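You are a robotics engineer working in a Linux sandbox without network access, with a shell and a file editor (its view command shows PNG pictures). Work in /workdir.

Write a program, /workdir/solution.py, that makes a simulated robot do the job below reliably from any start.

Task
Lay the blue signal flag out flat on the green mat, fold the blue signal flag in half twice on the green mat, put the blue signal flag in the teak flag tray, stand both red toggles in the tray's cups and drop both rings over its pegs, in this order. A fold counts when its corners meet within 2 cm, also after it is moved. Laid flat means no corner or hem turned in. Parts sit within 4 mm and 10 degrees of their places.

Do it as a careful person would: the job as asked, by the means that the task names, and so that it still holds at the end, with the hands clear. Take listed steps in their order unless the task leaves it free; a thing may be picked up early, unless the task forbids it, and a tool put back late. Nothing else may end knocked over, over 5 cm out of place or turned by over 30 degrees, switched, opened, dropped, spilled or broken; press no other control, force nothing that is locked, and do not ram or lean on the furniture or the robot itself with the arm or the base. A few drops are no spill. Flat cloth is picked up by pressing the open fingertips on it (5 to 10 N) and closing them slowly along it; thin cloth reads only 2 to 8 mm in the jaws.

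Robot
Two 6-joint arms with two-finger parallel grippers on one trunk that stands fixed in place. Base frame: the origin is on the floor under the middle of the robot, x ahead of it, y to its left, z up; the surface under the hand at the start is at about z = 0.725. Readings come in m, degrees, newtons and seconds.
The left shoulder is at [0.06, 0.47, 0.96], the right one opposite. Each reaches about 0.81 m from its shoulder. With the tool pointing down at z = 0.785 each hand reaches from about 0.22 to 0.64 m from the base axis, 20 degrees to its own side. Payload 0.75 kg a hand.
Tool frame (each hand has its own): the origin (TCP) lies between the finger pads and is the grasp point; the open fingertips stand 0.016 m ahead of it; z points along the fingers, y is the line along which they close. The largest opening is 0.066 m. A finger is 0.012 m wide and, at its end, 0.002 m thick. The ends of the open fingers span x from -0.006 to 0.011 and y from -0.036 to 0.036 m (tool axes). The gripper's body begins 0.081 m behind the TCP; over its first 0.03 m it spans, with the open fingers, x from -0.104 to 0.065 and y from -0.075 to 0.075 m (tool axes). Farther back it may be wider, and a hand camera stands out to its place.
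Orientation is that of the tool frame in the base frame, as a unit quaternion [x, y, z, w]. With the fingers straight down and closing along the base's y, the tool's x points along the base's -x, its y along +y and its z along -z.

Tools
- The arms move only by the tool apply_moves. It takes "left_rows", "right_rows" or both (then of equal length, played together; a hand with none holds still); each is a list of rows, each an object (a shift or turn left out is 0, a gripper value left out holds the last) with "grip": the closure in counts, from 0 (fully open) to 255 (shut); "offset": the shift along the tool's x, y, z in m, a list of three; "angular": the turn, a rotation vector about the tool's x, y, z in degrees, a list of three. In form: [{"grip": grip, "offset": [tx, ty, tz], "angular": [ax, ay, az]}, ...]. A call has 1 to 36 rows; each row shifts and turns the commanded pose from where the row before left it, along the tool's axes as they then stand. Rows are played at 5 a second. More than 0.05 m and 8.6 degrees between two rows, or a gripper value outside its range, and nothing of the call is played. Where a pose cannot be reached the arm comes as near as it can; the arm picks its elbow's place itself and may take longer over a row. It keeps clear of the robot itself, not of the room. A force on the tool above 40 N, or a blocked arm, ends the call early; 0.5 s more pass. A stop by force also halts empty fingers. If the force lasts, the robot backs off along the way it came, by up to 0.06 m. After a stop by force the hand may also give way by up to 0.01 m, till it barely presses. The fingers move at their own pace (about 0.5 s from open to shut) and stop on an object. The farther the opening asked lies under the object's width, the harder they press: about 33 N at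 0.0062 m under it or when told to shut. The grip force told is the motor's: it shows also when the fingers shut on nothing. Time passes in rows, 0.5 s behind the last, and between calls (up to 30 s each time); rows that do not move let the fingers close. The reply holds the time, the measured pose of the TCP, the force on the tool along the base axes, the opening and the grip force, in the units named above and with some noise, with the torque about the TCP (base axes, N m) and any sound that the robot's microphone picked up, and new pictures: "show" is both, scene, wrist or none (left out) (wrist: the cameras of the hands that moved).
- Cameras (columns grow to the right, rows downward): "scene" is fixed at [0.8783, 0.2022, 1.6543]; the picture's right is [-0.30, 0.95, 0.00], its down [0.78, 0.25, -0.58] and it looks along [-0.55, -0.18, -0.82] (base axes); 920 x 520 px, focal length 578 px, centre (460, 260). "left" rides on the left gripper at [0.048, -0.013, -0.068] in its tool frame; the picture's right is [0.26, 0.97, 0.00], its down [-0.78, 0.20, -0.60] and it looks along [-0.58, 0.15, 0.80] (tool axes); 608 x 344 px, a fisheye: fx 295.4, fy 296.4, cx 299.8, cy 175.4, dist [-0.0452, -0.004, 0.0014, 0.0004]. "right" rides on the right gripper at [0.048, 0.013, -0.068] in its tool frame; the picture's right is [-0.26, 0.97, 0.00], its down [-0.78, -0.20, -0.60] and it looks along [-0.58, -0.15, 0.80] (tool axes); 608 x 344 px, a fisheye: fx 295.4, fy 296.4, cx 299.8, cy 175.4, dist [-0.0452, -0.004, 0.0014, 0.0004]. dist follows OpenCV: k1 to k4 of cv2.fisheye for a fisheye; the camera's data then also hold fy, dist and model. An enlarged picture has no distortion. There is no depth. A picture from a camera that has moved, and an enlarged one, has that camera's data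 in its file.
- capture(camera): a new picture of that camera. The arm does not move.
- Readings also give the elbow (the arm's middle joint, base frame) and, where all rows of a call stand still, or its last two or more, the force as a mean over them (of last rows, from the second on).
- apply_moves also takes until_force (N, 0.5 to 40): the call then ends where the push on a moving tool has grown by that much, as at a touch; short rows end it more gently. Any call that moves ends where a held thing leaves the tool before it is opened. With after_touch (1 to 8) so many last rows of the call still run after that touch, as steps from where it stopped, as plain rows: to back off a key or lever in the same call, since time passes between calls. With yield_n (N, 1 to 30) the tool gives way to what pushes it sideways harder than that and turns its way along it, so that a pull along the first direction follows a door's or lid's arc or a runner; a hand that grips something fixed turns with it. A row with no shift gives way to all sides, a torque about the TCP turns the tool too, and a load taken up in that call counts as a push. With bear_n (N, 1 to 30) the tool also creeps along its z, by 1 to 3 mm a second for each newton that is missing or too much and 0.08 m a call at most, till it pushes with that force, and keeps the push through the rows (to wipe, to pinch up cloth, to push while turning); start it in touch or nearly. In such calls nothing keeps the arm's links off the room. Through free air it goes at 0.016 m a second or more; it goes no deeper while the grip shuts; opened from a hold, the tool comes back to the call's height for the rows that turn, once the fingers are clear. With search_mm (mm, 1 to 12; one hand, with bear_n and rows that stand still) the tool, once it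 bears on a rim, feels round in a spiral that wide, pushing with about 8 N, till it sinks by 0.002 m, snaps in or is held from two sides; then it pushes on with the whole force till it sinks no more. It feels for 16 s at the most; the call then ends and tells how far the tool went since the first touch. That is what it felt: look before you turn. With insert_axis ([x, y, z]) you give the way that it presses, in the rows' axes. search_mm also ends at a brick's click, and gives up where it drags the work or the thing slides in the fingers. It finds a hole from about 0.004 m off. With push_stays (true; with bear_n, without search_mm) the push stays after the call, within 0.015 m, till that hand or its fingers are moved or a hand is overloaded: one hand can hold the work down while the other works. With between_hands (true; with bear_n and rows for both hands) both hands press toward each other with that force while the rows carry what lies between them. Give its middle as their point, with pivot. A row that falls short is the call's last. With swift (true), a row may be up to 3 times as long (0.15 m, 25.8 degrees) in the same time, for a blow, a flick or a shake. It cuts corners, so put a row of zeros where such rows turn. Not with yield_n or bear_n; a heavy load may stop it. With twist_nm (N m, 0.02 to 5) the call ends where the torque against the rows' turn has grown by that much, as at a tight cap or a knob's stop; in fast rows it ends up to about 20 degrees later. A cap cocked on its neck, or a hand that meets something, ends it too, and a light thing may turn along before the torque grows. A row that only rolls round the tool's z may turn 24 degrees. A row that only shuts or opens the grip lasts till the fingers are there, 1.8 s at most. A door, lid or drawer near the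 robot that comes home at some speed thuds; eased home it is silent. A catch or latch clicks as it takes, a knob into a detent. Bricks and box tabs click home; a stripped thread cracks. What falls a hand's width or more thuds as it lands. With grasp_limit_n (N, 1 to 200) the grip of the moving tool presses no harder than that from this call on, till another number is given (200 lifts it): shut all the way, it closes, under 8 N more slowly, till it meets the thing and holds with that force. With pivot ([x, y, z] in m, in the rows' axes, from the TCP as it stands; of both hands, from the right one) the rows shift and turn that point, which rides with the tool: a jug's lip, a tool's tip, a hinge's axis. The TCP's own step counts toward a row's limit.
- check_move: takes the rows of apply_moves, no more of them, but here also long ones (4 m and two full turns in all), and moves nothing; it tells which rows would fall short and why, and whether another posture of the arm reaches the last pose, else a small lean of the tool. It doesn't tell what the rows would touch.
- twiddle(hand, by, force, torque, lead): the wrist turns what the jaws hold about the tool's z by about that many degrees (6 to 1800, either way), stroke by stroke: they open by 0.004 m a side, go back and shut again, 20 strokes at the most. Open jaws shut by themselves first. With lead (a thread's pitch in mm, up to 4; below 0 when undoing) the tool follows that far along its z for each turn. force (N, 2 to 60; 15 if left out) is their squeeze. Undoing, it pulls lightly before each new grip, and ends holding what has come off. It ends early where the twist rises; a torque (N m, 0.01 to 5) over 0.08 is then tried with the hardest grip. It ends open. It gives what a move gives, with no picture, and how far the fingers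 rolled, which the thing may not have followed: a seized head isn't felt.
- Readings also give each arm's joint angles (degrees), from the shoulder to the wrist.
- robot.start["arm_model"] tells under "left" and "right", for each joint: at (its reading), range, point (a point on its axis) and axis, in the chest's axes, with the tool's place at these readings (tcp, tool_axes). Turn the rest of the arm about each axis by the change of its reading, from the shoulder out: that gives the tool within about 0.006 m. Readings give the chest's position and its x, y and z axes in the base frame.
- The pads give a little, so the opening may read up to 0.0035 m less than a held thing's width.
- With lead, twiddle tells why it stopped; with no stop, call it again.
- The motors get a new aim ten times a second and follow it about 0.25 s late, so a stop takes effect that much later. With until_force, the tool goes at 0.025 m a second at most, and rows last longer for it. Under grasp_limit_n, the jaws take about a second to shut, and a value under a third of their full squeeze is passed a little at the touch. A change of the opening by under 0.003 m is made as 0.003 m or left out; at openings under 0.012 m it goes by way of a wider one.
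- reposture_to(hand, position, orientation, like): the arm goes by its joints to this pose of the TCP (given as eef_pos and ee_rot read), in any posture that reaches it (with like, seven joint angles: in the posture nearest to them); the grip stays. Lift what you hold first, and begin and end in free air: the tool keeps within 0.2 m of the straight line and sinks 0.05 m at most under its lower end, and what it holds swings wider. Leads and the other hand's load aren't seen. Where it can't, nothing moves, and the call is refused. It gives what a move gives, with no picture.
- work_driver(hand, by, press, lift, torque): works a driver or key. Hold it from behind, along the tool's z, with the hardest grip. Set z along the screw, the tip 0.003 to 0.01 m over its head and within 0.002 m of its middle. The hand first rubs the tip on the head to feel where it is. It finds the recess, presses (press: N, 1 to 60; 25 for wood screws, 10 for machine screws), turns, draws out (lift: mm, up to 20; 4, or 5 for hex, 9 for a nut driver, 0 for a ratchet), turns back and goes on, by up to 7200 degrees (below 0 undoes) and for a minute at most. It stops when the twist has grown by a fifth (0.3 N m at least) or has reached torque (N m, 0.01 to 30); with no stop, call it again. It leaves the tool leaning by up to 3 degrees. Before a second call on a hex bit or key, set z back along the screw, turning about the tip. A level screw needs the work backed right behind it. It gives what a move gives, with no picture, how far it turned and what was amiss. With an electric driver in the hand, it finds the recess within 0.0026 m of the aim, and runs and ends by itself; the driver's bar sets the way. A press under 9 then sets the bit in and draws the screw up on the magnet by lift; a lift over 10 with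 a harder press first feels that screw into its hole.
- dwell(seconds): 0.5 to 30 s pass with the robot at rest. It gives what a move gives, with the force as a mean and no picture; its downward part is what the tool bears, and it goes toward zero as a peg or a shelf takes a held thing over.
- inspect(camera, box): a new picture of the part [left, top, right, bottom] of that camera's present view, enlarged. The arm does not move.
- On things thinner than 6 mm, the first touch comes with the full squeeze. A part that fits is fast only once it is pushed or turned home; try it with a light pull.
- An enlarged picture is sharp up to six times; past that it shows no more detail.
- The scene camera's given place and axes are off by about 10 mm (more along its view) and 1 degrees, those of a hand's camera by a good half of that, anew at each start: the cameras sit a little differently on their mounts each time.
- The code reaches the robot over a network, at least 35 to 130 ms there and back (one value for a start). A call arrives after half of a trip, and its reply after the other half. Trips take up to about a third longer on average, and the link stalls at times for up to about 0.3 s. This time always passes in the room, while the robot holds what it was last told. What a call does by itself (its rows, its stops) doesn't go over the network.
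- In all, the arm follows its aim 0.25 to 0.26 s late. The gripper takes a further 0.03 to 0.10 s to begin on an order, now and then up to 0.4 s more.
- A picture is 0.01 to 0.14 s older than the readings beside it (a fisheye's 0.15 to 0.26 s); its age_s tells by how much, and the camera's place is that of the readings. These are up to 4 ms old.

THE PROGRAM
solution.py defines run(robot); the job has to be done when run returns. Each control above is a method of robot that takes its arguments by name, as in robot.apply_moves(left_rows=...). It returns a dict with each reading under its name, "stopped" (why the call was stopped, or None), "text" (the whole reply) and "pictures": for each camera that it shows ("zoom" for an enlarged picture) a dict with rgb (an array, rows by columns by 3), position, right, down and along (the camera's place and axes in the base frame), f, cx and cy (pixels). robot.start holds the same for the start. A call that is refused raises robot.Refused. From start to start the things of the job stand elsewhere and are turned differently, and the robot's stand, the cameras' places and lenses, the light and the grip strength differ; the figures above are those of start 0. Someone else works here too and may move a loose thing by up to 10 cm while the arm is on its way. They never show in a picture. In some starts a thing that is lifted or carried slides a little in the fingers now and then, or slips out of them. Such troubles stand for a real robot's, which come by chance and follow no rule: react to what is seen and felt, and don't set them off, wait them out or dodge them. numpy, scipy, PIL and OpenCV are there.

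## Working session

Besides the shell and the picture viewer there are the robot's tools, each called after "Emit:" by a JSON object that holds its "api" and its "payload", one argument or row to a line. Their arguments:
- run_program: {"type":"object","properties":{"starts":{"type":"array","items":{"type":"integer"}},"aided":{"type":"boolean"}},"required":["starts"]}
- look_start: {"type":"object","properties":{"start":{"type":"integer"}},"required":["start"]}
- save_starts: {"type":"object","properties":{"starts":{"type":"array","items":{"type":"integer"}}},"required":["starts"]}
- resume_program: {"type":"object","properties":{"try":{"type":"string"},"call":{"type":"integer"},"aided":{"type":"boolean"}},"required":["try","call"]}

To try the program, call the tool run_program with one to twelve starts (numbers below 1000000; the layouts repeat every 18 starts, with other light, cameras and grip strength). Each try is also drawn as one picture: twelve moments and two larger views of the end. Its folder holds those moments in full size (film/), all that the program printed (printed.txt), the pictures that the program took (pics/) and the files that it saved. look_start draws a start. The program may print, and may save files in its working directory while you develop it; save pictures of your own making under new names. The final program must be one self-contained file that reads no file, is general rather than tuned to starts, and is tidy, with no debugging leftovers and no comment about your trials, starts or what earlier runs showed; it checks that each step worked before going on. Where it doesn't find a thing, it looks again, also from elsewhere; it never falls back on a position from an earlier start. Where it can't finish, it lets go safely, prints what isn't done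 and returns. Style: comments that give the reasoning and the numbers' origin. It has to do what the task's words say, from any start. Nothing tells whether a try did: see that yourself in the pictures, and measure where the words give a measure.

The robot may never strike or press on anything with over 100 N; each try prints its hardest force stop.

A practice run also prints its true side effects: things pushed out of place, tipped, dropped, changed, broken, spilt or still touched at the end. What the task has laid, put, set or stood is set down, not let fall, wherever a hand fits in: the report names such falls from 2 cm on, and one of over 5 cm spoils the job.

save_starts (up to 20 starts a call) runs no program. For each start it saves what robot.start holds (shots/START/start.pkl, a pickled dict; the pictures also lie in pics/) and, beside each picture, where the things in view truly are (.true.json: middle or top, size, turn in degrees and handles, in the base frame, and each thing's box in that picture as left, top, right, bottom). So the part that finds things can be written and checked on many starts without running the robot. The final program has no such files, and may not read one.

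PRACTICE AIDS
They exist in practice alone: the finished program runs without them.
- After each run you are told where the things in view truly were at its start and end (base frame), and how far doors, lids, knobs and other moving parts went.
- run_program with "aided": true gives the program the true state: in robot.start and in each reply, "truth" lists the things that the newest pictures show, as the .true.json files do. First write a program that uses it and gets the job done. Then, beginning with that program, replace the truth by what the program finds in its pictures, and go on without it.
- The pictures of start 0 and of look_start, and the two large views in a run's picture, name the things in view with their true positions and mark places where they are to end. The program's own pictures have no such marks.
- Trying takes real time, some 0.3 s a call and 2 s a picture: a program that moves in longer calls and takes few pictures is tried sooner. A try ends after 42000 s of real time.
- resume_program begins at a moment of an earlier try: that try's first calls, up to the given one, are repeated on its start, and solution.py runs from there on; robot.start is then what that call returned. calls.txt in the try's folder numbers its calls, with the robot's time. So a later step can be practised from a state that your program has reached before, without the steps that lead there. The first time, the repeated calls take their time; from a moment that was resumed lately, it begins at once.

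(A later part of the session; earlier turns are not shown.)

```bash
cd /workdir; cat src/20_arm.py src/25_clear.py
```

```text
# ---------------------------------------------------------------- arms and cameras

HAND = 0.2      # from the wrist's centre to the TCP, as in the arm model
# How far each joint trails its command through friction, measured in free air.
STICTION = np.radians([0.17, 0.9, 0.5, 0.3, 0.5, 0.35])
# The torque per radian of lead, from how far the hand gives under a known push.
STIFFNESS = np.array([200.0, 200.0, 170.0, 30.0, 45.0, 30.0])


class SceneCamera:
    name = "scene"

    def __init__(self):
        self.mount, self.balance = np.zeros(6), np.ones(3)

    def camera_pose(self, told, joints):
        return told @ nudge(self.mount)


class Arm:
    """One arm: its kinematics, its calibration and the pose last commanded.

    The readings come from the motors, so the true pose is that of joints which
    stand off by small constant angles. All callers work in true poses.
    """

    def __init__(self, name, start):
        self.name, self.side = name, 1 if name == "left" else -1
        model = start["arm_model"][name]
        self.real = [j for j, axis in enumerate(model["axis"]) if np.any(axis)]
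        chest = frame(np.array(start["chest axes"]).T, start["chest position"])
        self.axes = unit(np.array(model["axis"])[self.real] @ chest[:3, :3].T)
        self.points = apply(chest, np.array(model["point"])[self.real])
        self.zero = np.radians(model["at"])[self.real]
        self.limits = np.radians(model["range"])[self.real]
        u, _, v = np.linalg.svd(np.array(model["tool_axes"]).T)
        self.home = chest @ frame(u @ v, model["tcp"])
        self.shoulder = self.points[1]
        self.offsets, self.mount, self.balance = np.zeros(6), np.zeros(6), np.ones(3)
        self.joints = self.zero
        self.read(start)
        self.command, self.grip, self.push = self.joints, 0.0, np.zeros(3)

    def read(self, reply):
        def get(key):
            return reply[f"{self.name}_{key}"]
        self.told = frame(Rotation.from_quat(get("ee_rot")).as_matrix(), get("eef_pos"))
        # The pose is read more finely than the joint angles, so these are refined from it.
        self.joints = self.solve(self.told, np.radians(get("joint angles"))[self.real])[0]
        self.width, self.force = get("grip_width"), np.array(get("ft_force"))

    def chain(self, q):
        """Tool pose, joint axes and a point on each axis at the joint angles q."""
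        T, axes, points = np.eye(4), [], []
        for axis, point, angle in zip(self.axes, self.points, q - self.zero):
            axes.append(T[:3, :3] @ axis)
            points.append(T[:3, :3] @ point + T[:3, 3])
            R = turn(axis * angle)
            T = T @ frame(R, point - R @ point)
        return T @ self.home, np.array(axes), np.array(points)

    def solve(self, goal, q=None):
        """Joint angles for a tool pose by damped Newton steps, and whether they reach it."""
        q = np.array(self.joints if q is None else q)
        for _ in range(60):
            T, axes, points = self.chain(q)
            # The hand's length weighs turns against shifts.
            miss = np.r_[goal[:3, 3] - T[:3, 3], HAND * rotvec(goal[:3, :3] @ T[:3, :3].T)]
            if np.linalg.norm(miss) < 5e-5:
                return q, True
            J = np.c_[np.cross(axes, T[:3, 3] - points), HAND * axes].T
            step = np.linalg.solve(J.T @ J + 1e-5 * np.eye(6), J.T @ miss)
            q = np.clip(q + step * min(1, 0.3 / np.abs(step).max()), *self.limits.T)
        return q, False

    def posture(self, goal):
        """The usual joint angles (elbow up, wrist bent down) for a pose, or None."""
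        azimuth = self.outward(goal[:3, 3] - HAND * goal[:3, 2])
        roll = wrapped(bearing(goal[:3, 1]) - 90 - azimuth)
        q, reached = self.solve(goal, np.radians([-self.side * azimuth, 20, 100, 0, 60,
                                                  self.side * roll]))
        return q if reached else None

    def error(self, q):
        """What turns a pose as read at the joint angles q into the true one."""
        return self.chain(q + self.offsets)[0] @ inverse(self.chain(q)[0])

    def camera_pose(self, told, joints):
        return self.error(joints) @ told @ nudge(self.mount)

    @property
    def pose(self):
        return self.chain(self.joints + self.offsets)[0]

    def outward(self, point):
        return bearing(np.asarray(point)[:2] - self.shoulder[:2])

    def stretch(self, goal):
        """Distance from shoulder to wrist; the arm is straight at 0.606 m."""
        return np.linalg.norm(goal[:3, 3] - HAND * goal[:3, 2] - self.shoulder)

    def line(self, goals, counts):
        """Joint angles (as read) along straight lines through true poses."""
        q, last, track = self.joints + self.offsets, self.pose, []
        for goal, n in zip(goals, counts):
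            for i in range(n):
                q = self.solve(between(last, goal, (i + 1) / n), q)[0]
                track.append(q - self.offsets)
            last = goal
        return track

    def bend(self, q, force):
        """The lead of each joint that makes the fingertips push with this force."""
        T, axes, points = self.chain(q)
        return np.cross(axes, tips_of(T) - points) @ force / STIFFNESS

    def commands(self, track, push):
        """Joint commands for a track: each joint is led by as much as friction holds it back.

        The push of the fingertips changes to the new one over the first rows.
        """
        lead = self.command - self.joints - self.bend(self.joints, self.push)
        last, out = self.joints, []
        for i, q in enumerate(track):
            lead = np.clip(lead + 6 * (q - last), -STICTION, STICTION)
            share = min(1, (i + 1) / min(len(track), 3))
            out.append(q + lead + self.bend(q, self.push + share * (push - self.push)))
            last = q
        self.push = push
        return out

    def reckon(self, track):
        """Correct the command, which the robot does not report, after a move in free air.

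        Pressing and stops shift it, but a joint that has just moved trails it by its stiction.
        """
        lead = self.command - self.joints
        lately = track[-1] - track[max(len(track) - 4, 0)]
        lead = np.where(np.abs(lately) > 1.5 * STICTION, np.sign(lately) * STICTION, lead)
        self.command = self.joints + np.clip(lead, -2 * STICTION, 2 * STICTION)


class Rig:
    """Both arms and the three cameras behind the robot's calls."""

    def __init__(self, robot):
        self.robot = robot
        self.left, self.right = self.arms = [Arm(n, robot.start) for n in ("left", "right")]
        self.scene = SceneCamera()
        self.reply = robot.start

    def look(self, camera, box=None):
        if box is None:
            picture = self.robot.capture(camera=camera.name)["pictures"][camera.name]
        else:
            box = [int(round(b)) for b in box]
            picture = self.robot.inspect(camera=camera.name, box=box)["pictures"]["zoom"]
        return View(picture, camera, getattr(camera, "joints", None))

    def play(self, commands, grips=None, **options):
        """Send each arm through its list of joint commands, one row each."""
        rows = {arm: [] for arm in commands}
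        for k in range(len(next(iter(commands.values())))):
            ends = {arm: (arm.chain(arm.command)[0], arm.chain(c[k])[0]) for arm, c in commands.items()}
            # A row may shift by 0.05 m and turn by 8.6 degrees; longer ones are split.
            n = max(count_rows(A, B, 0.049, 0.148) for A, B in ends.values())
            for arm, (A, B) in ends.items():
                arm.command = commands[arm][k]
                for i in range(n):
                    step = inverse(between(A, B, i / n)) @ between(A, B, (i + 1) / n)
                    rows[arm].append({"offset": step[:3, 3].round(6).tolist(),
                                      "angular": np.degrees(rotvec(step[:3, :3])).round(4).tolist()})
                    if grips and arm in grips:
                        arm.grip = rows[arm][-1]["grip"] = float(grips[arm][k])
        for first in range(0, len(rows[arm]), 36):
            part = {a.name + "_rows": r[first:first + 36] for a, r in rows.items()}
            self.reply = self.robot.apply_moves(**part, **options)
            for arm in self.arms:
                arm.read(self.reply)
            if self.reply["stopped"]:
                for arm in commands:
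                    arm.command = arm.joints
                break
        return self.reply

    def run(self, tracks, rest=0, free=True, jaws=None, push=None, **options):
        """Follow joint tracks, while the jaws go evenly to the given openings."""
        count = len(next(iter(tracks.values())))
        grips = {arm: np.linspace(arm.grip, 255 * (1 - width / JAW), count + 1)[1:]
                 for arm, width in (jaws or {}).items()}
        commands = {arm: arm.commands(track, push[arm] if push else np.zeros(3))
                    for arm, track in tracks.items()}
        starts = {arm: arm.joints for arm in tracks}
        reply = self.play({arm: c + c[-1:] * rest for arm, c in commands.items()},
                          {arm: np.r_[g, [g[-1]] * rest] for arm, g in grips.items()}, **options)
        if free and not push and not reply["stopped"] and "bear_n" not in options:
            for arm, track in tracks.items():
                arm.reckon([starts[arm]] + track)
        return reply

    def move(self, paths, speed=0.15, **options):
        """Move on straight lines through true poses, the arms in step; speed is in m/s."""
        paths = {arm: p if isinstance(p, list) else [p] for arm, p in paths.items()}
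        counts = np.max([[count_rows(A, B, speed / 5, 0.13) for A, B in zip([arm.pose] + p, p)]
                         for arm, p in paths.items()], axis=0)
        return self.run({arm: arm.line(p, counts) for arm, p in paths.items()}, **options)

    def settle(self, goals, within=0.001, tries=6, level=False):
        """Work off what is left between the hands and their goals; level: sideways only."""
        for _ in range(tries):
            commands = {}
            for arm, goal in goals.items():
                miss = (tips_of(goal) - tips_of(arm.pose)) * [1, 1, 0.3 if level else 1]
                twist = rotvec(goal[:3, :3] @ arm.pose[:3, :3].T)
                log('  settle',arm.name[0],(miss*1000).round(1),np.degrees(twist).round(1))
                if np.linalg.norm(miss) > within or np.linalg.norm(twist) > 0.02:
                    step = arm.line([goal], [1])[0] - arm.joints
                    lead = arm.command - arm.joints
                    # A joint that has to turn back is first freed of most of its old lead.
                    back = (np.abs(step) > 0.15 * STICTION) & (lead * np.sign(step) < 0.5 * STICTION)
                    lead = np.where(back, 0.5 * STICTION * np.sign(step), lead)
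                    commands[arm] = [arm.joints + lead + step]
            if not commands:
                return True
            self.play(commands)
        return False

    def hold(self, arms, rows, jaws=None, **options):
        """Stand still for so many rows, while the jaws go to the given openings."""
        grips = {arm: np.linspace(arm.grip, 255 * (1 - width / JAW), rows + 1)[1:]
                 for arm, width in (jaws or {}).items()}
        return self.play({arm: [arm.command] * rows for arm in arms}, grips, **options)


def count_rows(A, B, shift, twist):
    """How many rows lead from one pose to another within these steps."""
    return int(np.ceil(max(np.linalg.norm(B[:3, 3] - A[:3, 3]) / shift,
                           np.linalg.norm(rotvec(A[:3, :3].T @ B[:3, :3])) / twist, 1)))
# ---------------------------------------------------------------- reach and clearance

PLATFORM = np.array([0.18, 0.835])     # front and top of the robot's own platform, as pictured
# The hand as boxes (low corner, high corner) in tool axes, measured in pictures:
# rail, body and wrist, stalk, the box on it, and the camera.
HAND_BOXES = np.array([
    [[-0.028, -0.076, -0.100], [0.028, 0.076, -0.074]],
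    [[-0.030, -0.028, -0.225], [0.030, 0.028, -0.074]],
    [[-0.070, -0.020, -0.140], [-0.030, 0.020, -0.100]],
    [[-0.110, -0.026, -0.138], [-0.064, 0.026, -0.094]],
    [[0.028, -0.026, -0.094], [0.063, 0.026, -0.066]]])


def finger_points(opening):
    """Points along the edges of both fingers, which widen and thicken from tip to root."""
    return np.array([[0.0025 + sx * (0.006 + 0.022 * s), sy * (opening / 2 + t * (0.002 + 0.025 * s)),
                      TIP - 0.075 * s]
                     for s in np.linspace(0, 1, 9) for sx in (-1, 1) for sy in (-1, 1) for t in (0, 1)])


BODY_POINTS = np.array([low + share * (high - low) for low, high in HAND_BOXES
                        for share in itertools.product(np.linspace(0, 1, 4), repeat=3)])


def platform_gap(T):
    p = apply(T, BODY_POINTS)
    return np.maximum(p[:, 0] - PLATFORM[0], p[:, 2] - PLATFORM[1]).min()


def hand_gap(A, B):
    """The least distance between the bodies of two hands."""
    def one_way(T):
        p = apply(T, BODY_POINTS)[:, None]
        out = np.maximum(HAND_BOXES[:, 0] - p, p - HAND_BOXES[:, 1])
        return np.linalg.norm(np.maximum(out, 0), axis=-1).min()
    return min(one_way(inverse(A) @ B), one_way(inverse(B) @ A))
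```

```bash
cd /workdir; cat src/30_calib.py src/40_touch.py
```

```text
# ---------------------------------------------------------------- calibration on the mat

# The corner of each open fingertip that is nearest to the hand camera, in tool axes.
TIP_CORNERS = np.array([[0.0085, -0.0334, TIP], [0.0085, 0.0334, TIP]])


class Mat:
    """The mat's rectangle: middle x, y and turn. Its axes are ahead and to the left."""

    def __init__(self, x, y, yaw):
        self.place = np.array([x, y, yaw], float)

    @property
    def pose(self):
        return frame(turn(UP * self.place[2]), at(self.place, TABLE))

    @property
    def corners(self):
        signs = np.array([[-1, -1], [1, -1], [1, 1], [-1, 1]])
        return apply(self.pose, np.c_[signs * MAT / 2, np.zeros(4)])


def find_mat(view):
    """The mat as the smallest rectangle round its green, or None."""
    plan = Plan(view, (0.5, 0.0), np.array([0.35, 0.6]), TABLE, 0.003)
    rgb = smooth(plan.rgb)
    parts = blobs(closed(opened(is_green(rgb), 1) | is_blue(rgb), 3))
    if not parts:
        return None
    green = plan.points[parts[0] & is_green(rgb)][:, :2].astype(np.float32)
    if len(green) < 1000:
        return None
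    middle, size, angle = cv2.minAreaRect(green)
    if np.abs(np.sort(size) - MAT).max() > 0.06:
        return None
    return Mat(*middle, np.radians(wrapped(angle + (90 if size[0] > size[1] else 0), 180)))


class MatEdges:
    """The points of one picture where green borders on the grey table."""

    def __init__(self, view):
        self.view = view
        rgb = smooth(view.rgb)
        p, n = edges(rgb[..., 0] + rgb[..., 2], 5)
        inside, outside = sample(rgb, p - 3.5 * n) + 1, sample(rgb, p + 3.5 * n) + 1
        # The table is 1.44 times as bright as the mat in green, and a further 1.23 and
        # 1.19 times in red and blue, whatever the camera's colour cast.
        gain = outside / inside
        gain[:, ::2] /= gain[:, 1:2]
        keep = np.all(np.abs(gain - [1.24, 1.46, 1.19]) < [0.11, 0.22, 0.08], axis=1)
        self.p, self.n, self.table = p[keep][::3], n[keep][::3], outside[keep][::3]
        self.rays = view.own_rays(self.p)
        self.side = np.full(len(self.p), -1)

    def angles(self, corners):
        """The angle by which each point's ray misses each side of the mat."""
        a = apply(inverse(self.view.pose), corners)
        return self.rays @ unit(np.cross(a, np.roll(a, -1, 0))).T

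    def match(self, corners, tolerance):
        """Give each point the side of the mat that it runs along, if it is near enough."""
        here, out, along = (self.view.on_level(self.p + d, TABLE)
                            for d in (0, self.n, self.n[:, ::-1] * [-1, 1]))
        sides = np.roll(corners, -1, 0) - corners
        reach = (here @ sides.T - np.sum(corners * sides, 1)) / np.sum(sides ** 2, 1)
        fits = ((np.abs(unit(along - here) @ unit(sides).T) > 0.93) & (np.abs(reach - 0.5) < 0.6)
                & ((out - here) @ np.cross(sides, UP).T > 0))
        miss = np.where(fits, np.abs(self.angles(corners)), np.inf)
        self.side = np.where(miss.min(1, initial=np.inf) < tolerance, miss.argmin(1), -1)

    def misses(self, corners):
        used = self.side >= 0
        return self.angles(corners)[used, self.side[used]] * 300       # in pixels of a hand camera


def fit_line(points):
    """A line through 2-D points as (normal, offset)."""
    middle = points.mean(0)
    normal = np.linalg.svd(points - middle, full_matrices=False)[2][1]
    return normal, normal @ middle


def find_fingertips(views):
    """Pixels of the two fingertip corners, and the mask of the open fingers.

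    Over pictures from several poses only the fingers stay black throughout.
    """
    value = smooth(np.max([v.rgb for v in views], axis=0).max(2), 0.8)
    dark, light = np.percentile(value, 15), np.percentile(value[:100, 200:400], 10)
    black = value < (dark + light) / 2
    rim, normal = edges(value, 8)
    rim = rim[sample(value, rim - 3 * normal) < (dark + light) / 2]
    tips = []
    # The fingers reach in from both sides; their corners are the extremes up and inward.
    for inward, columns in ((1, slice(120, 300)), (-1, slice(300, 490))):
        window = np.zeros_like(black)
        window[:, columns] = opened(black, 1)[:, columns]
        fingers = blobs(window, 2000)
        if not fingers:
            return None, black
        p = np.argwhere(fingers[0])[:, ::-1]
        way = unit([0.6 * inward, -1])
        corner = p[np.argmax(p @ way)]
        off = rim - corner
        near = np.abs(np.linalg.norm(off, axis=1) - 9) < 5
        flank = off @ [way[1], -way[0]] > 0
        if min(np.sum(near & flank), np.sum(near & ~flank)) < 5:
            return None, black
        normals, offsets = zip(fit_line(rim[near & flank]), fit_line(rim[near & ~flank]))
        tips.append(np.linalg.solve(normals, offsets))
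    return np.array(tips), black


def adjust(rig, mat, seen, fingertips):
    """Fit the mat's place, the joint offsets and the camera mounts to all that was seen."""
    # Each unknown with how far it is expected to be off (m and radians); the
    # figures for joints and mounts follow the robot's data sheet.
    hand_mount = [0.012] * 3 + [0.006] * 3
    unknowns = [(mat, "place", [1.0] * 3), (rig.scene, "mount", [0.02] * 3 + [0.012] * 3)]
    for arm in rig.arms:
        unknowns += [(arm, "offsets", [0.015] * 3 + [0.04] * 3), (arm, "mount", hand_mount)]
    spread = np.concatenate([s for _, _, s in unknowns])
    guess = np.r_[mat.place, np.zeros(len(spread) - 3)]

    def misses(x):
        rest = x * spread + guess
        for owner, name, s in unknowns:
            setattr(owner, name, rest[:len(s)])
            rest = rest[len(s):]
        corners, out = mat.corners, [x]
        for e in seen:
            e.view.place()
            # Play in the joints moves a whole picture, so its points count as a few only.
            out.append(e.misses(corners) * 0.5)
        for view, tool, pixels in fingertips:
            camera = inverse(tool) @ view.told @ nudge(view.owner.mount)
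            ahead = unit(apply(inverse(camera), TIP_CORNERS))
            out.append(np.tile((ahead - view.own_rays(pixels)).ravel() * 300, 4))
        return np.concatenate(out)

    x = (np.concatenate([getattr(o, n) for o, n, _ in unknowns]) - guess) / spread
    for tolerance in (0.16, 0.06, 0.02, 0.008):
        misses(x)
        for e in seen:
            e.match(mat.corners, tolerance)
        x = least_squares(misses, x, loss="soft_l1", x_scale="jac", max_nfev=12).x
    misses(x)


# Poses from which the left hand looks at the mat (the right one mirrors them):
# x, y from the mat's middle line, z, yaw, lean, roll. They differ in every joint,
# so that each joint's offset shows, and they span the places where the hand works.
CALIBRATION_POSES = [
    (0.32, 0.17, 1.00, -10, -15, 0),
    (0.29, 0.16, 0.85, 20, -5, -15),
    (0.30, 0.20, 0.84, -40, 20, 5),
    (0.42, 0.18, 0.85, -125, 0, 0),
    (0.42, 0.21, 0.96, -95, -10, -10),
    (0.45, 0.36, 0.90, -115, 5, 15),
    (0.30, 0.38, 0.85, -65, 10, -10),
]


def calibrate(rig):
    """Find the mat, and with it the true poses of both hands and of all cameras."""
    scene = View(rig.robot.start["pictures"]["scene"], rig.scene)
    mat = find_mat(scene)
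    seen, fingertips = [MatEdges(scene)], []
    for x, y, z, yaw, lean, roll in CALIBRATION_POSES:
        poses = {arm: frame(attitude(arm.side * yaw, lean, arm.side * roll),
                            [x, mat.place[1] + arm.side * y, z]) for arm in rig.arms}
        reply = rig.move(poses, 0.23, rest=2, show="wrist")
        seen += [MatEdges(View(reply["pictures"][arm.name], arm, arm.joints)) for arm in rig.arms]
    for arm in rig.arms:
        views = [e.view for e in seen if e.view.owner is arm]
        pixels, arm.fingers = find_fingertips(views)
        fingertips.append((views[-1], arm.told, pixels))
    adjust(rig, mat, seen, fingertips)
    for camera in [rig.scene] + rig.arms:
        table = np.vstack([e.table[e.side >= 0] for e in seen if e.view.owner is camera])
        camera.balance = np.median(table[:, 1:2] / table, axis=0)
    return mat
# ---------------------------------------------------------------- handling cloth

def lifted(poses, height):
    return {arm: shifted(T, UP * height) for arm, T in poses.items()}


def resting(T):
    """The pose raised so that the lowest edge of leaning fingertips is where their middle was."""
    return shifted(T, -UP * min(x * T[2, 0] for x in (-0.0035, 0.0085)))


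def press(rig, goals, force, opening=JAW, clear=0.005, within=0.0012):
    """Set the fingertips down on their goals, from so far above, and bear on them."""
    goals = {arm: resting(T) for arm, T in goals.items()}
    rig.move(lifted(goals, clear + 0.025), 0.2, jaws={arm: opening for arm in goals})
    rig.move(lifted(goals, clear), 0.05, free=False)
    logarm(rig,'down',lifted(goals,clear))
    rig.settle(lifted(goals, clear), within, tries=3, level=True)
    rig.move(lifted(goals, 0.0005), 0.03, free=False)
    logarm(rig,'touch',goals)
    bear(rig, {arm: force for arm in goals})
    logarm(rig,'bear',goals)


def bear(rig, forces):
    """Push straight down until each hand feels its force."""
    asked = dict(forces)
    for _ in range(4):
        rig.run({arm: [arm.joints] * 2 for arm in forces}, rest=1,
                push={arm: -UP * f for arm, f in asked.items()})
        # On the way down the joints' friction adds about 2 N to the reading.
        felt = {arm: arm.force[2] - 2.0 for arm in forces}
        log('   felt',[round(f,1) for f in felt.values()],[round(f,1) for f in asked.values()])
        if all(-0.2 < felt[arm] / f - 1 < 0.5 for arm, f in forces.items()):
            return
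        for arm, f in forces.items():
            asked[arm] = np.clip(asked[arm] + 0.5 * (f - felt[arm]), 0.6 * f, 1.6 * f)


def pinch(rig, arms):
    """Shut the jaws along the cloth. Steps of 12 mm are slow enough and keep the grip firm."""
    widest = max(arm.width for arm in arms)
    widths = [w for w in (0.052, 0.04, 0.028, 0.016) if w < widest - 0.005] + [0, 0]
    rig.play({arm: [arm.command] * len(widths) for arm in arms},
             {arm: [255 * (1 - w / JAW) for w in widths] for arm in arms})
    logarm(rig,'shut',{a:a.pose for a in arms})


def drag(rig, goals, force, speed=0.05):
    """Slide the bearing fingertips to new places; the cloth goes with them."""
    push = {arm: force * (0.5 * unit((tips_of(T) - tips_of(arm.pose)) * [1, 1, 0]) - UP)
            for arm, T in goals.items()}
    rig.move({arm: tips_at(at(tips_of(T), tips_of(arm.pose)[2]), T[:3, :3])
              for arm, T in goals.items()}, speed, push=push)
    logarm(rig,'drag',goals)


class Bar:
    """The hands that hold one fold, moved as if they were joined by a bar."""

    def __init__(self, poses, way):
        self.poses, self.way = poses, way
        self.middle = at(np.mean([tips_of(T) for T in poses.values()], axis=0), TABLE)

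    def at(self, xy, height, swing=0.0, tilt=0.0, lean=0.0):
        """Poses with the bar swung about the vertical, and the fingers tilted to trail."""
        R = turn(UP * np.radians(swing)) @ turn(np.cross(UP, self.way) * np.radians(tilt))
        move = frame(R, at(xy, TABLE + height)) @ frame(np.eye(3), -self.middle)
        more = turn([0, -np.radians(lean), 0])
        return {arm: move @ tips_at(tips_of(T), T[:3, :3] @ more) for arm, T in self.poses.items()}

    def path(self, stations):
        poses = [self.at(*s) for s in stations]
        return {arm: [p[arm] for p in poses] for arm in self.poses}
```

```bash
cd /workdir; cat dev/devtools.py dev/x6.py dev/build.py dev/gaps.sh dev/mont.py dev/fake.py dev/plan2.py
```

```text
import pickle, os, time, traceback
np.set_printoptions(suppress=True,linewidth=200,precision=4)
_f=open("log.txt","w")
def log(*a):
    _f.write(" ".join(str(i) for i in a)+"\n"); _f.flush()
def thing(r,name): return [t for t in r.get('truth',[]) if t['name']==name]
def logflag(rig,tag=''):
    f=thing(rig.reply,'blue signal flag')
    if f: f=f[0]; log('   flag',tag,f['own_corners'],'open',f['lies_open'],'top',f['top_z'])
    return f
def logarm(rig,tag,goals=None):
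    for a in goals or rig.arms:
        log(f"{tag:9s}{a.name[0]} t{rig.reply['t']:.1f} tip",tips_of(a.pose).round(4),'err',((tips_of(a.pose)-tips_of(goals[a]))*1000).round(1) if goals else '','F',a.force,'w',a.width,rig.reply[a.name+'_grasp_force'],rig.reply['stopped'] or '')
def save_cal(rig,mat,name='cal.pkl'):
    pickle.dump(dict(bal=[c.balance for c in [rig.scene]+rig.arms],fingers=[a.fingers for a in rig.arms],mat=mat.place,scene=rig.scene.mount,arms={a.name:(a.offsets,a.mount,a.command,a.grip) for a in rig.arms}),open(name,'wb'))
def load_cal(rig,name,cmd=False):
    d=pickle.load(open(name,'rb')); rig.scene.mount=d['scene']
    for c,b in zip([rig.scene]+rig.arms,d['bal']): c.balance=b
    for a,f in zip(rig.arms,d['fingers']): a.fingers=f
    for a in rig.arms:
        a.offsets,a.mount=d['arms'][a.name][:2]
        if cmd: a.command,a.grip=d['arms'][a.name][2:]
    return Mat(*d['mat'])

_n=[0]
def snap(rig,tag,c=(0.42,0.02),half=0.26,z=TABLE):
    P=rig.scene_view.pixels(np.array([[c[0]+a*half*0.8,c[1]+b*half,z] for a in(-1,1) for b in(-1,1)]))
    v=rig.look(rig.scene,np.r_[np.maximum(P.min(0),0),np.minimum(P.max(0),[919,519])])
    keep(v,tag); return v
def keep(v,tag):
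    _n[0]+=1; cv2.imwrite(f's{_n[0]:02d}_{tag}.jpg',np.clip(v.rgb[...,::-1],0,255).astype(np.uint8))
START=int(os.getcwd().split('start')[-1].split('_')[0])
V=START//18
def corners(rig,off): return np.c_[np.array(thing(rig.reply,'blue signal flag')[0]['own_corners'])[:,:2]+off,np.full(4,TABLE)]
def gaps(rig,tag):
    f=thing(rig.reply,'blue signal flag')
    if not f: return
    f=f[0]; C=np.array(f['own_corners']); D=np.linalg.norm(C[:,None]-C,axis=2)*1000
    log('   GAPS',tag,'t',rig.reply['t'],C.tolist(),'open',f['lies_open'],'top',f['top_z'],'| 03',((C[3]-C[0])*1000).round(),'12',((C[2]-C[1])*1000).round(),'01',((C[1]-C[0])*1000).round(),'max',D.max().round())
VIEWS=[]
def pack(v): return dict(rgb=np.clip(v.rgb,0,255).astype(np.uint8),focal=v.focal,centre=v.centre,dist=v.dist,pose=v.pose)
def shot(rig,tag,c=(0.42,0.0),half=0.27):
    v=snap(rig,tag,c,half); VIEWS.append((tag,'scene',pack(v),thing(rig.reply,'blue signal flag'))); return v
def wrist(rig,arm,tag):
    v=rig.look(arm); keep(v,tag+arm.name[0]); VIEWS.append((tag,arm.name,pack(v),thing(rig.reply,'blue signal flag'))); return v
def viewpoint(arm,target,dist,yaw,lean):
    R=attitude(yaw,lean); d=R@unit([-0.36,arm.side*0.15,0.92]); return frame(R,target-d*dist-R@np.array([0.048,-arm.side*0.013,-0.068]))
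def park(a): return frame(attitude(0),[0.27,a.side*0.42,0.93])
def check(paths,tag):
    for a,P in paths.items():
        q=a.joints; out=[]
        for T in P:
            q,ok=a.solve(T,q); out.append(f"{a.stretch(T):.3f}{'' if ok else '!!'}({np.degrees(q[3]):.0f},{np.degrees(q[4]):.0f},{np.degrees(q[5]):.0f})")
        log('   reach',tag,a.name[0],*out)
def release(rig,arms,way):
    rig.hold(arms,1,jaws={a:0.02 for a in arms})
    rig.move({a:[shifted(a.pose,way*0.04+UP*0.012),shifted(a.pose,way*0.045+UP*0.07)] for a in arms},0.08)
def run(robot):
    try: run2(robot)
    finally: pickle.dump(VIEWS,open('views.pkl','wb'))
def run2(robot):
    rig=Rig(robot); L,R=rig.arms
    mat=calibrate(rig); save_cal(rig,mat); rig.scene_view=View(robot.start['pictures']['scene'],rig.scene)
    off=mat.place[:2]-thing(robot.start,'green mat')[0]['top'][:2]; log('V',V,'mat',mat.place,off)
    C=corners(rig,off); my=mat.place[1]
    eL=unit(C[3]-C[0]); eR=unit(C[2]-C[1]); s=0.125; F=7
    pL=C[0]+s*eL+0.012*np.cross(eL,UP); pR=C[1]+s*eR-0.02*np.cross(eR,UP)
    G={L:tips_at(pL,attitude(bearing(eL)-90,10)),R:tips_at(pR,attitude(bearing(eR)+90,10))}
    rig.move(lifted(G,0.08),0.22)
    press(rig,G,F,within=0.004)
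    W=0.374
    iL=(tips_of(L.pose)-C[0])@np.cross(eL,UP); iR=-(tips_of(R.pose)-C[1])@np.cross(eR,UP)
    G={L:tips_at([0.405-0.15+s,my+W/2-iL,TABLE],attitude(-90,10)),R:tips_at([0.405-0.15+s,my-W/2+iR,TABLE],attitude(90,10))}
    drag(rig,G,F); gaps(rig,'drag')
    rig.move({a:shifted(a.pose,UP*0.06) for a in rig.arms}); gaps(rig,'FLAT')
    C=corners(rig,off)
    if np.linalg.norm(C[3]-C[2])<0.368:
        eL=unit(C[1]-C[0])@turn(-UP*np.pi/2); u=np.cross(UP,eL)
        G={L:tips_at(C[3]-0.06*eL-0.008*u,attitude(-90,10)),R:tips_at(C[2]-0.06*eL+0.02*u,attitude(90,10))}
        press(rig,G,F,within=0.004,clear=0.01)
        drag(rig,{L:shifted(L.pose,u*((C[0]-C[3])@u-0.002)),R:R.pose},F)
        rig.move({a:shifted(a.pose,UP*0.06) for a in rig.arms}); gaps(rig,'FLAT2')
    shot(rig,'flat')
    # fold 1
    C=corners(rig,off); mL=(C[0]+C[3])/2; mR=(C[1]+C[2])/2; u=unit(mL-mR); way=np.cross(UP,u)
    inset=0.018; bias=0.002
    G={L:tips_at(mL-inset*u-bias*way,attitude(bearing(-u),10)),R:tips_at(mR+inset*u-bias*way,attitude(bearing(u),10))}
    press(rig,G,6); pinch(rig,[L,R]); gaps(rig,'shut')
    bar=Bar(G,way); sw=wrapped(180-bearing(way)); l=0.117; extra=[0.07,0.10][V%2]; e=np.array([0.285,my]); w=np.array([-1,0]); s0=e-w*(l+extra)
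    P=bar.path([(bar.middle,0.04),(bar.middle,l+0.035),(s0,l+0.035,sw,15),(s0+w*0.03,l-0.005,sw,15),(e,0.008,sw,35)]); check(P,'f1')
    rig.move(P,0.08); gaps(rig,'laid')
    release(rig,[L,R],at(w,0)); gaps(rig,'FOLD1')
    rig.move({a:shifted(a.pose,[0.02,a.side*0.1,0.08]) for a in rig.arms},0.2); shot(rig,'fold1')
    # fold 2
    ccw=V<8; far,near=(L,R) if ccw else (R,L); sg=1 if ccw else -1
    F2=[10,14][V//2%2]
    C=corners(rig,off); mL=(C[0]+C[3])/2; mR=(C[1]+C[2])/2; u=unit(mL-mR); a0=np.cross(u,UP); hem=(mL+mR)/2
    G={far:tips_at(hem-a0*0.018,attitude(bearing(a0),0)),near:tips_at(hem-a0*0.122,attitude(bearing(a0),28))}
    check({a:[T] for a,T in G.items()},'pinch2')
    rig.move({far:shifted(G[far],UP*0.07+u*sg*0.1),near:shifted(G[near],UP*0.07-u*sg*0.1)},0.2)
    rig.move(lifted(G,0.06),0.15)
    press(rig,G,F2,clear=0.012); pinch(rig,[L,R]); gaps(rig,'shut2'); shot(rig,'shut2')
    bar=Bar(G,u*sg); sw=wrapped(180-15*sg-bearing(u*sg)); w=heading(180-15*sg)[:2]; l=0.157; extra=0.05; e=np.array([0.285,0.025*sg]); s0=e-w*(l+extra); m=bar.middle[:2]; m2=np.array([0.33,0.02*sg])
    st=[(m,0.04),(m2,l+0.02)]+[(m2+(0.02*k,0),l+0.03,sw*k/4,0,-1*k) for k in range(1,5)]+[(s0,l+0.03,sw,22,-4),(s0+w*0.03,l-0.005,sw,22,-4),(e,0.010,sw,22,-2)]
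    P=bar.path(st); check(P,'f2')
    rig.move({a:p[:6] for a,p in P.items()},0.08); logarm(rig,'swung',{a:p[5] for a,p in P.items()}); gaps(rig,'swung'); shot(rig,'swung')
    rig.move({a:p[6:] for a,p in P.items()},0.08); logarm(rig,'laid2',{a:p[-1] for a,p in P.items()}); gaps(rig,'laid2')
    release(rig,[L,R],at(w,0)); gaps(rig,'FOLD2')
    rig.move({a:shifted(a.pose,[0.02,a.side*0.1,0.08]) for a in rig.arms},0.2)
    mid=at(e-0.065*w,TABLE)
    rig.move({L:park(L),R:viewpoint(R,mid,0.27,50,0)},0.22,jaws={L:JAW,R:JAW},rest=2); gaps(rig,'rest'); shot(rig,'fold2',mid,0.17); v=wrist(rig,R,'fold2')
    p=Plan(v,mid,np.array([0.15,0.14]),TABLE+0.004); rgb=smooth(p.rgb); m=is_blue(rgb)|((rgb.min(2)>120)&(np.abs(apply(inverse(mat.pose),p.points)[...,:2])<MAT/2-0.004).all(2))
    m=blobs(opened(m,2))[0]; Q=cv2.boxPoints(cv2.minAreaRect(p.points[m][:,:2].astype(np.float32))); log('quarter',Q.tolist())
    Q=np.c_[Q,np.full(4,TABLE)]
    def corner(sx,sy): return Q[np.argmax(Q[:,0]*sx+Q[:,1]*sy)]
    nr,nl,fr,fl=corner(-1,-1),corner(-1,1),corner(1,-1),corner(1,1)
    t=thing(robot.start,'teak flag tray inside')[0]; log(t); tc=at(np.array(t.get('centre',t.get('top')))[:2]+off,0.731); ty=thing(robot.start,'teak flag tray')[0]['yaw']+90
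    A=heading(ty); Lf=heading(ty+90)
    mode=['Clow','Cfull','Bedge','Balong','Clow','Cfull','Bedge','Balong','Aedge','Aalong','Aedge','Aalong'][V%12]; log('mode',mode)
    def go(stations,R0,pull0,speed=0.07):
        P=[tips_at(p,turn(UP*np.radians(wrapped(b-pull0)))@R0) for p,b in stations]; check({R:P},'carry'); rig.move({R:P},speed)
    if mode[0]=='C':
        b=unit(unit(fr-nr)+unit(nl-nr)); d=0.027 if V<4 else 0.037
        T=tips_at(nr+b*d,attitude(bearing(b),0)); rig.move({R:shifted(T,UP*0.08)},0.2)
        press(rig,{R:T},4 if V<4 else 10,clear=0.015,within=0.003); pinch(rig,[R]); gaps(rig,'shut3')
        diag=unit(0.19*A+0.15*Lf); end=tc-0.082*A-0.085*Lf; p0=tips_of(T); pull0=bearing(-unit(fl-nr)); pe=bearing(-diag)
        if mode=='Clow':
            go([(p0+UP*0.02,pull0),(at(tc+0.06*A+0.16*Lf,0.785),ty-80),(at(tc+0.065*A+0.05*Lf,0.785),ty-100)],T[:3,:3],pull0); gaps(rig,'mid'); shot(rig,'mid',(0.42,-0.15))
            go([(at(end+0.12*diag,0.77),pe),(end+UP*0.008,pe)],T[:3,:3],pull0)
        else:
            go([(at(p0+0.1*unit(fl-nr),TABLE+0.12),pull0),(at(p0+0.1*unit(fl-nr)-[0,0.08,0],TABLE+0.235),pull0),(at(end+0.23*diag,TABLE+0.235),pe)],T[:3,:3],pull0,0.1); gaps(rig,'mid'); shot(rig,'mid',(0.42,-0.15))
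            go([(at(end+0.21*diag,0.731+0.2),pe),(end+UP*0.008,pe)],T[:3,:3],pull0)
        out=-diag*0.0
    else:
        a,b=(nr,fr) if mode[0]=='B' else (nl,nr); n=np.cross(unit(b-a),UP); em=(a+b)/2; pull0=bearing(n)
        if mode[1:]=='edge': T=tips_at(em-n*0.022,attitude(pull0+90,0,3)); log('tips z',apply(T,TIP_CORNERS),n)
        else: T=tips_at(em-n*0.016,attitude(pull0+180,0))
        rig.move({R:shifted(T,UP*0.08)},0.2)
        press(rig,{R:T},10 if V<4 or V in(8,9) else 16,clear=0.015,within=0.003); pinch(rig,[R]); gaps(rig,'shut3')
        p0=tips_of(T); end=tc-0.085*Lf; pe=ty-90
        st=[(p0+UP*0.02,pull0)]
        if mode[0]=='A': st+=[(p0+[-0.01,-0.06,0.025],-110)]
        go(st+[(at(tc+0.18*Lf,0.78),pe),(at(tc+0.06*Lf,0.78),pe)],T[:3,:3],pull0); gaps(rig,'mid'); shot(rig,'mid',(0.42,-0.15))
        go([(at(end+0.03*Lf,0.76),pe),(end+UP*0.008,pe)],T[:3,:3],pull0)
    gaps(rig,'in'); rig.hold([R],1,jaws={R:0.025}); rig.move({R:shifted(R.pose,UP*0.08)},0.08)
    rig.move({R:viewpoint(R,tc,0.28,ty,-10)},0.22,jaws={R:JAW},rest=2); gaps(rig,'TRAY'); wrist(rig,R,'tray')
"""build.py [experiment.py]: solution.py = src/*.py (+ dev helpers + experiment)"""
import sys,glob
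s='\n\n'.join(open(f).read() for f in sorted(glob.glob('/workdir/src/*.py')))
open('/workdir/dev/sol.py','w').write(s)
if len(sys.argv)>1: s+='\n\n'+open('/workdir/dev/devtools.py').read()+'\n\n'+open(sys.argv[1]).read()
open('/workdir/solution.py','w').write(s)
compile(s,'solution.py','exec')
#!/bin/bash
# usage: gaps.sh RUN TAGS
for d in $(ls -d runs/$1_start* | sort -t t -k3 -n); do echo "== $d"; grep -E "GAPS ($2) |^mode" $d/log.txt | sed -E 's/ t [0-9.]+ \[\[.*\]\] open/ open/; s/\[ +/[/g; s/  +/ /g; s/\. /,/g; s/\.\]/]/g'; done
import sys, cv2, numpy as np
def mont(ims, cols=2, w=None, out='/workdir/dev/m.png', labels=None):
    ims=[cv2.imread(i) if isinstance(i,str) else i for i in ims]
    w=w or max(i.shape[1] for i in ims)
    ims=[cv2.resize(i,(w,int(i.shape[0]*w/i.shape[1])),interpolation=cv2.INTER_AREA if w<i.shape[1] else cv2.INTER_CUBIC) for i in ims]
    if labels:
        for i,l in zip(ims,labels): cv2.putText(i,str(l),(4,16),0,0.5,(0,0,0),3); cv2.putText(i,str(l),(4,16),0,0.5,(0,255,255),1)
    rows=[]
    for k in range(0,len(ims),cols):
        r=ims[k:k+cols]; h=max(i.shape[0] for i in r)
        r=[np.pad(i,((0,h-i.shape[0]),(0,0),(0,0))) for i in r]
        r+= [np.zeros_like(r[0])]*(cols-len(r))
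        rows.append(np.hstack(r))
    cv2.imwrite(out,np.vstack(rows))
if __name__=='__main__':
    import os
    mont(sys.argv[3:],int(sys.argv[1]),int(sys.argv[2]),labels=[os.path.basename(a)[:-4] for a in sys.argv[3:]])
"""A kinematic stand-in for syntax/reach checks: replays pictures, moves perfectly."""
import pickle,sys,os,numpy as np,json
from scipy.spatial.transform import Rotation as Rot
class Fake:
    class Refused(Exception): pass
    def __init__(s,start):
        s.start=pickle.load(open(f'/workdir/shots/{start}/start.pkl','rb')); s.start['truth']=json.load(open(f'/workdir/shots/{start}/pics/000_scene.true.json'))['things']; s.r=dict(s.start)
    def apply_moves(s,**k):
        r=dict(s.r)
        for h in('left','right'):
            p=np.array(r[h+'_eef_pos']);R=Rot.from_quat(r[h+'_ee_rot']);rows=k.get(h+'_rows',[]); assert len(rows)<=36
            for w in rows:
                assert np.linalg.norm(w['offset'])<=0.05 and np.linalg.norm(w['angular'])<=8.6 and 0<=w.get('grip',0)<=255,w
                p=p+R.apply(w['offset']);R=R*Rot.from_rotvec(w['angular'],degrees=True); r['t']+=0.2/len([x for x in k if x.endswith('rows')])
                a=s.arms[h]; q,ok=a.solve(s.S.frame(R.as_matrix(),p),np.radians(r[h+'_joint angles'])[a.real]); 
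                if not ok: print('unreachable',h,p)
                J=np.zeros(7);J[a.real]=np.degrees(q);r[h+'_joint angles']=J
                if 'grip' in w: r[h+'_grip_width']=0.066*(1-w['grip']/255)
            r[h+'_eef_pos']=p;r[h+'_ee_rot']=R.as_quat()
        r['t']+=0.5; s.r=r; return r
    def capture(s,camera): return s.r
    def inspect(s,camera,box): return {'pictures':{'zoom':s.start['pictures'][camera]}}
if __name__=='__main__':
    st=int(sys.argv[1]); d=f'/tmp/fake_start{st}'; os.makedirs(d,exist_ok=True); os.chdir(d); sys.path.insert(0,'/workdir')
    import solution as S
    f=Fake(st%18); f.S=S; f.arms={h:S.Arm(h,f.start) for h in('left','right')}
    def cal(rig):
        for a in rig.arms: a.fingers=None
        return S.Mat(*f.start['truth'][1]['top'][:2],0)
    S.calibrate=cal; S.run(f); print('t',f.r['t'])
import sys,pickle; sys.path.insert(0,'/workdir/dev'); import sol; from sol import *
st=pickle.load(open('/workdir/shots/0/start.pkl','rb')); L,R=Arm('left',st),Arm('right',st)
def show(P):
    q={a:a.posture(p[0]) for a,p in P.items()}
    for k in range(len(P[L])):
        s=''
        for a in (L,R):
            T=P[a][k]; q[a],ok=a.solve(T,q[a]); s+=f"{a.name[0]} {tips_of(T).round(3)} {a.stretch(T):.3f}{'' if ok else '!!'} {np.degrees(q[a][3:]).round()} plat {platform_gap(T)*1000:.0f} | "
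        print(s,'gap',round(hand_gap(P[L][k],P[R][k])*1000))
np.set_printoptions(suppress=True)
if __name__=='__main__':
  for ln in (20,28):
    G={L:resting(tips_at([0.405,0.0,TABLE],attitude(0,0))),R:resting(tips_at([0.30,0.0,TABLE],attitude(0,ln)))}
    bar=Bar(G,np.array([0,1.,0]))
    show(bar.path([(bar.middle,0),((0.34,0.03),0.18),((0.43,0.0),0.18,45,0,10),((0.48,-0.03),0.18,50,20,10),((0.50,-0.02),0.18,65,30,0),((0.42,0.02),0.13,80,25,0),((0.31,0.02),0.015,80,10,0),((0.29,0.02),0.015,80,0,0),((0.29,0.05),0.015,60,10,0)])); print()
```

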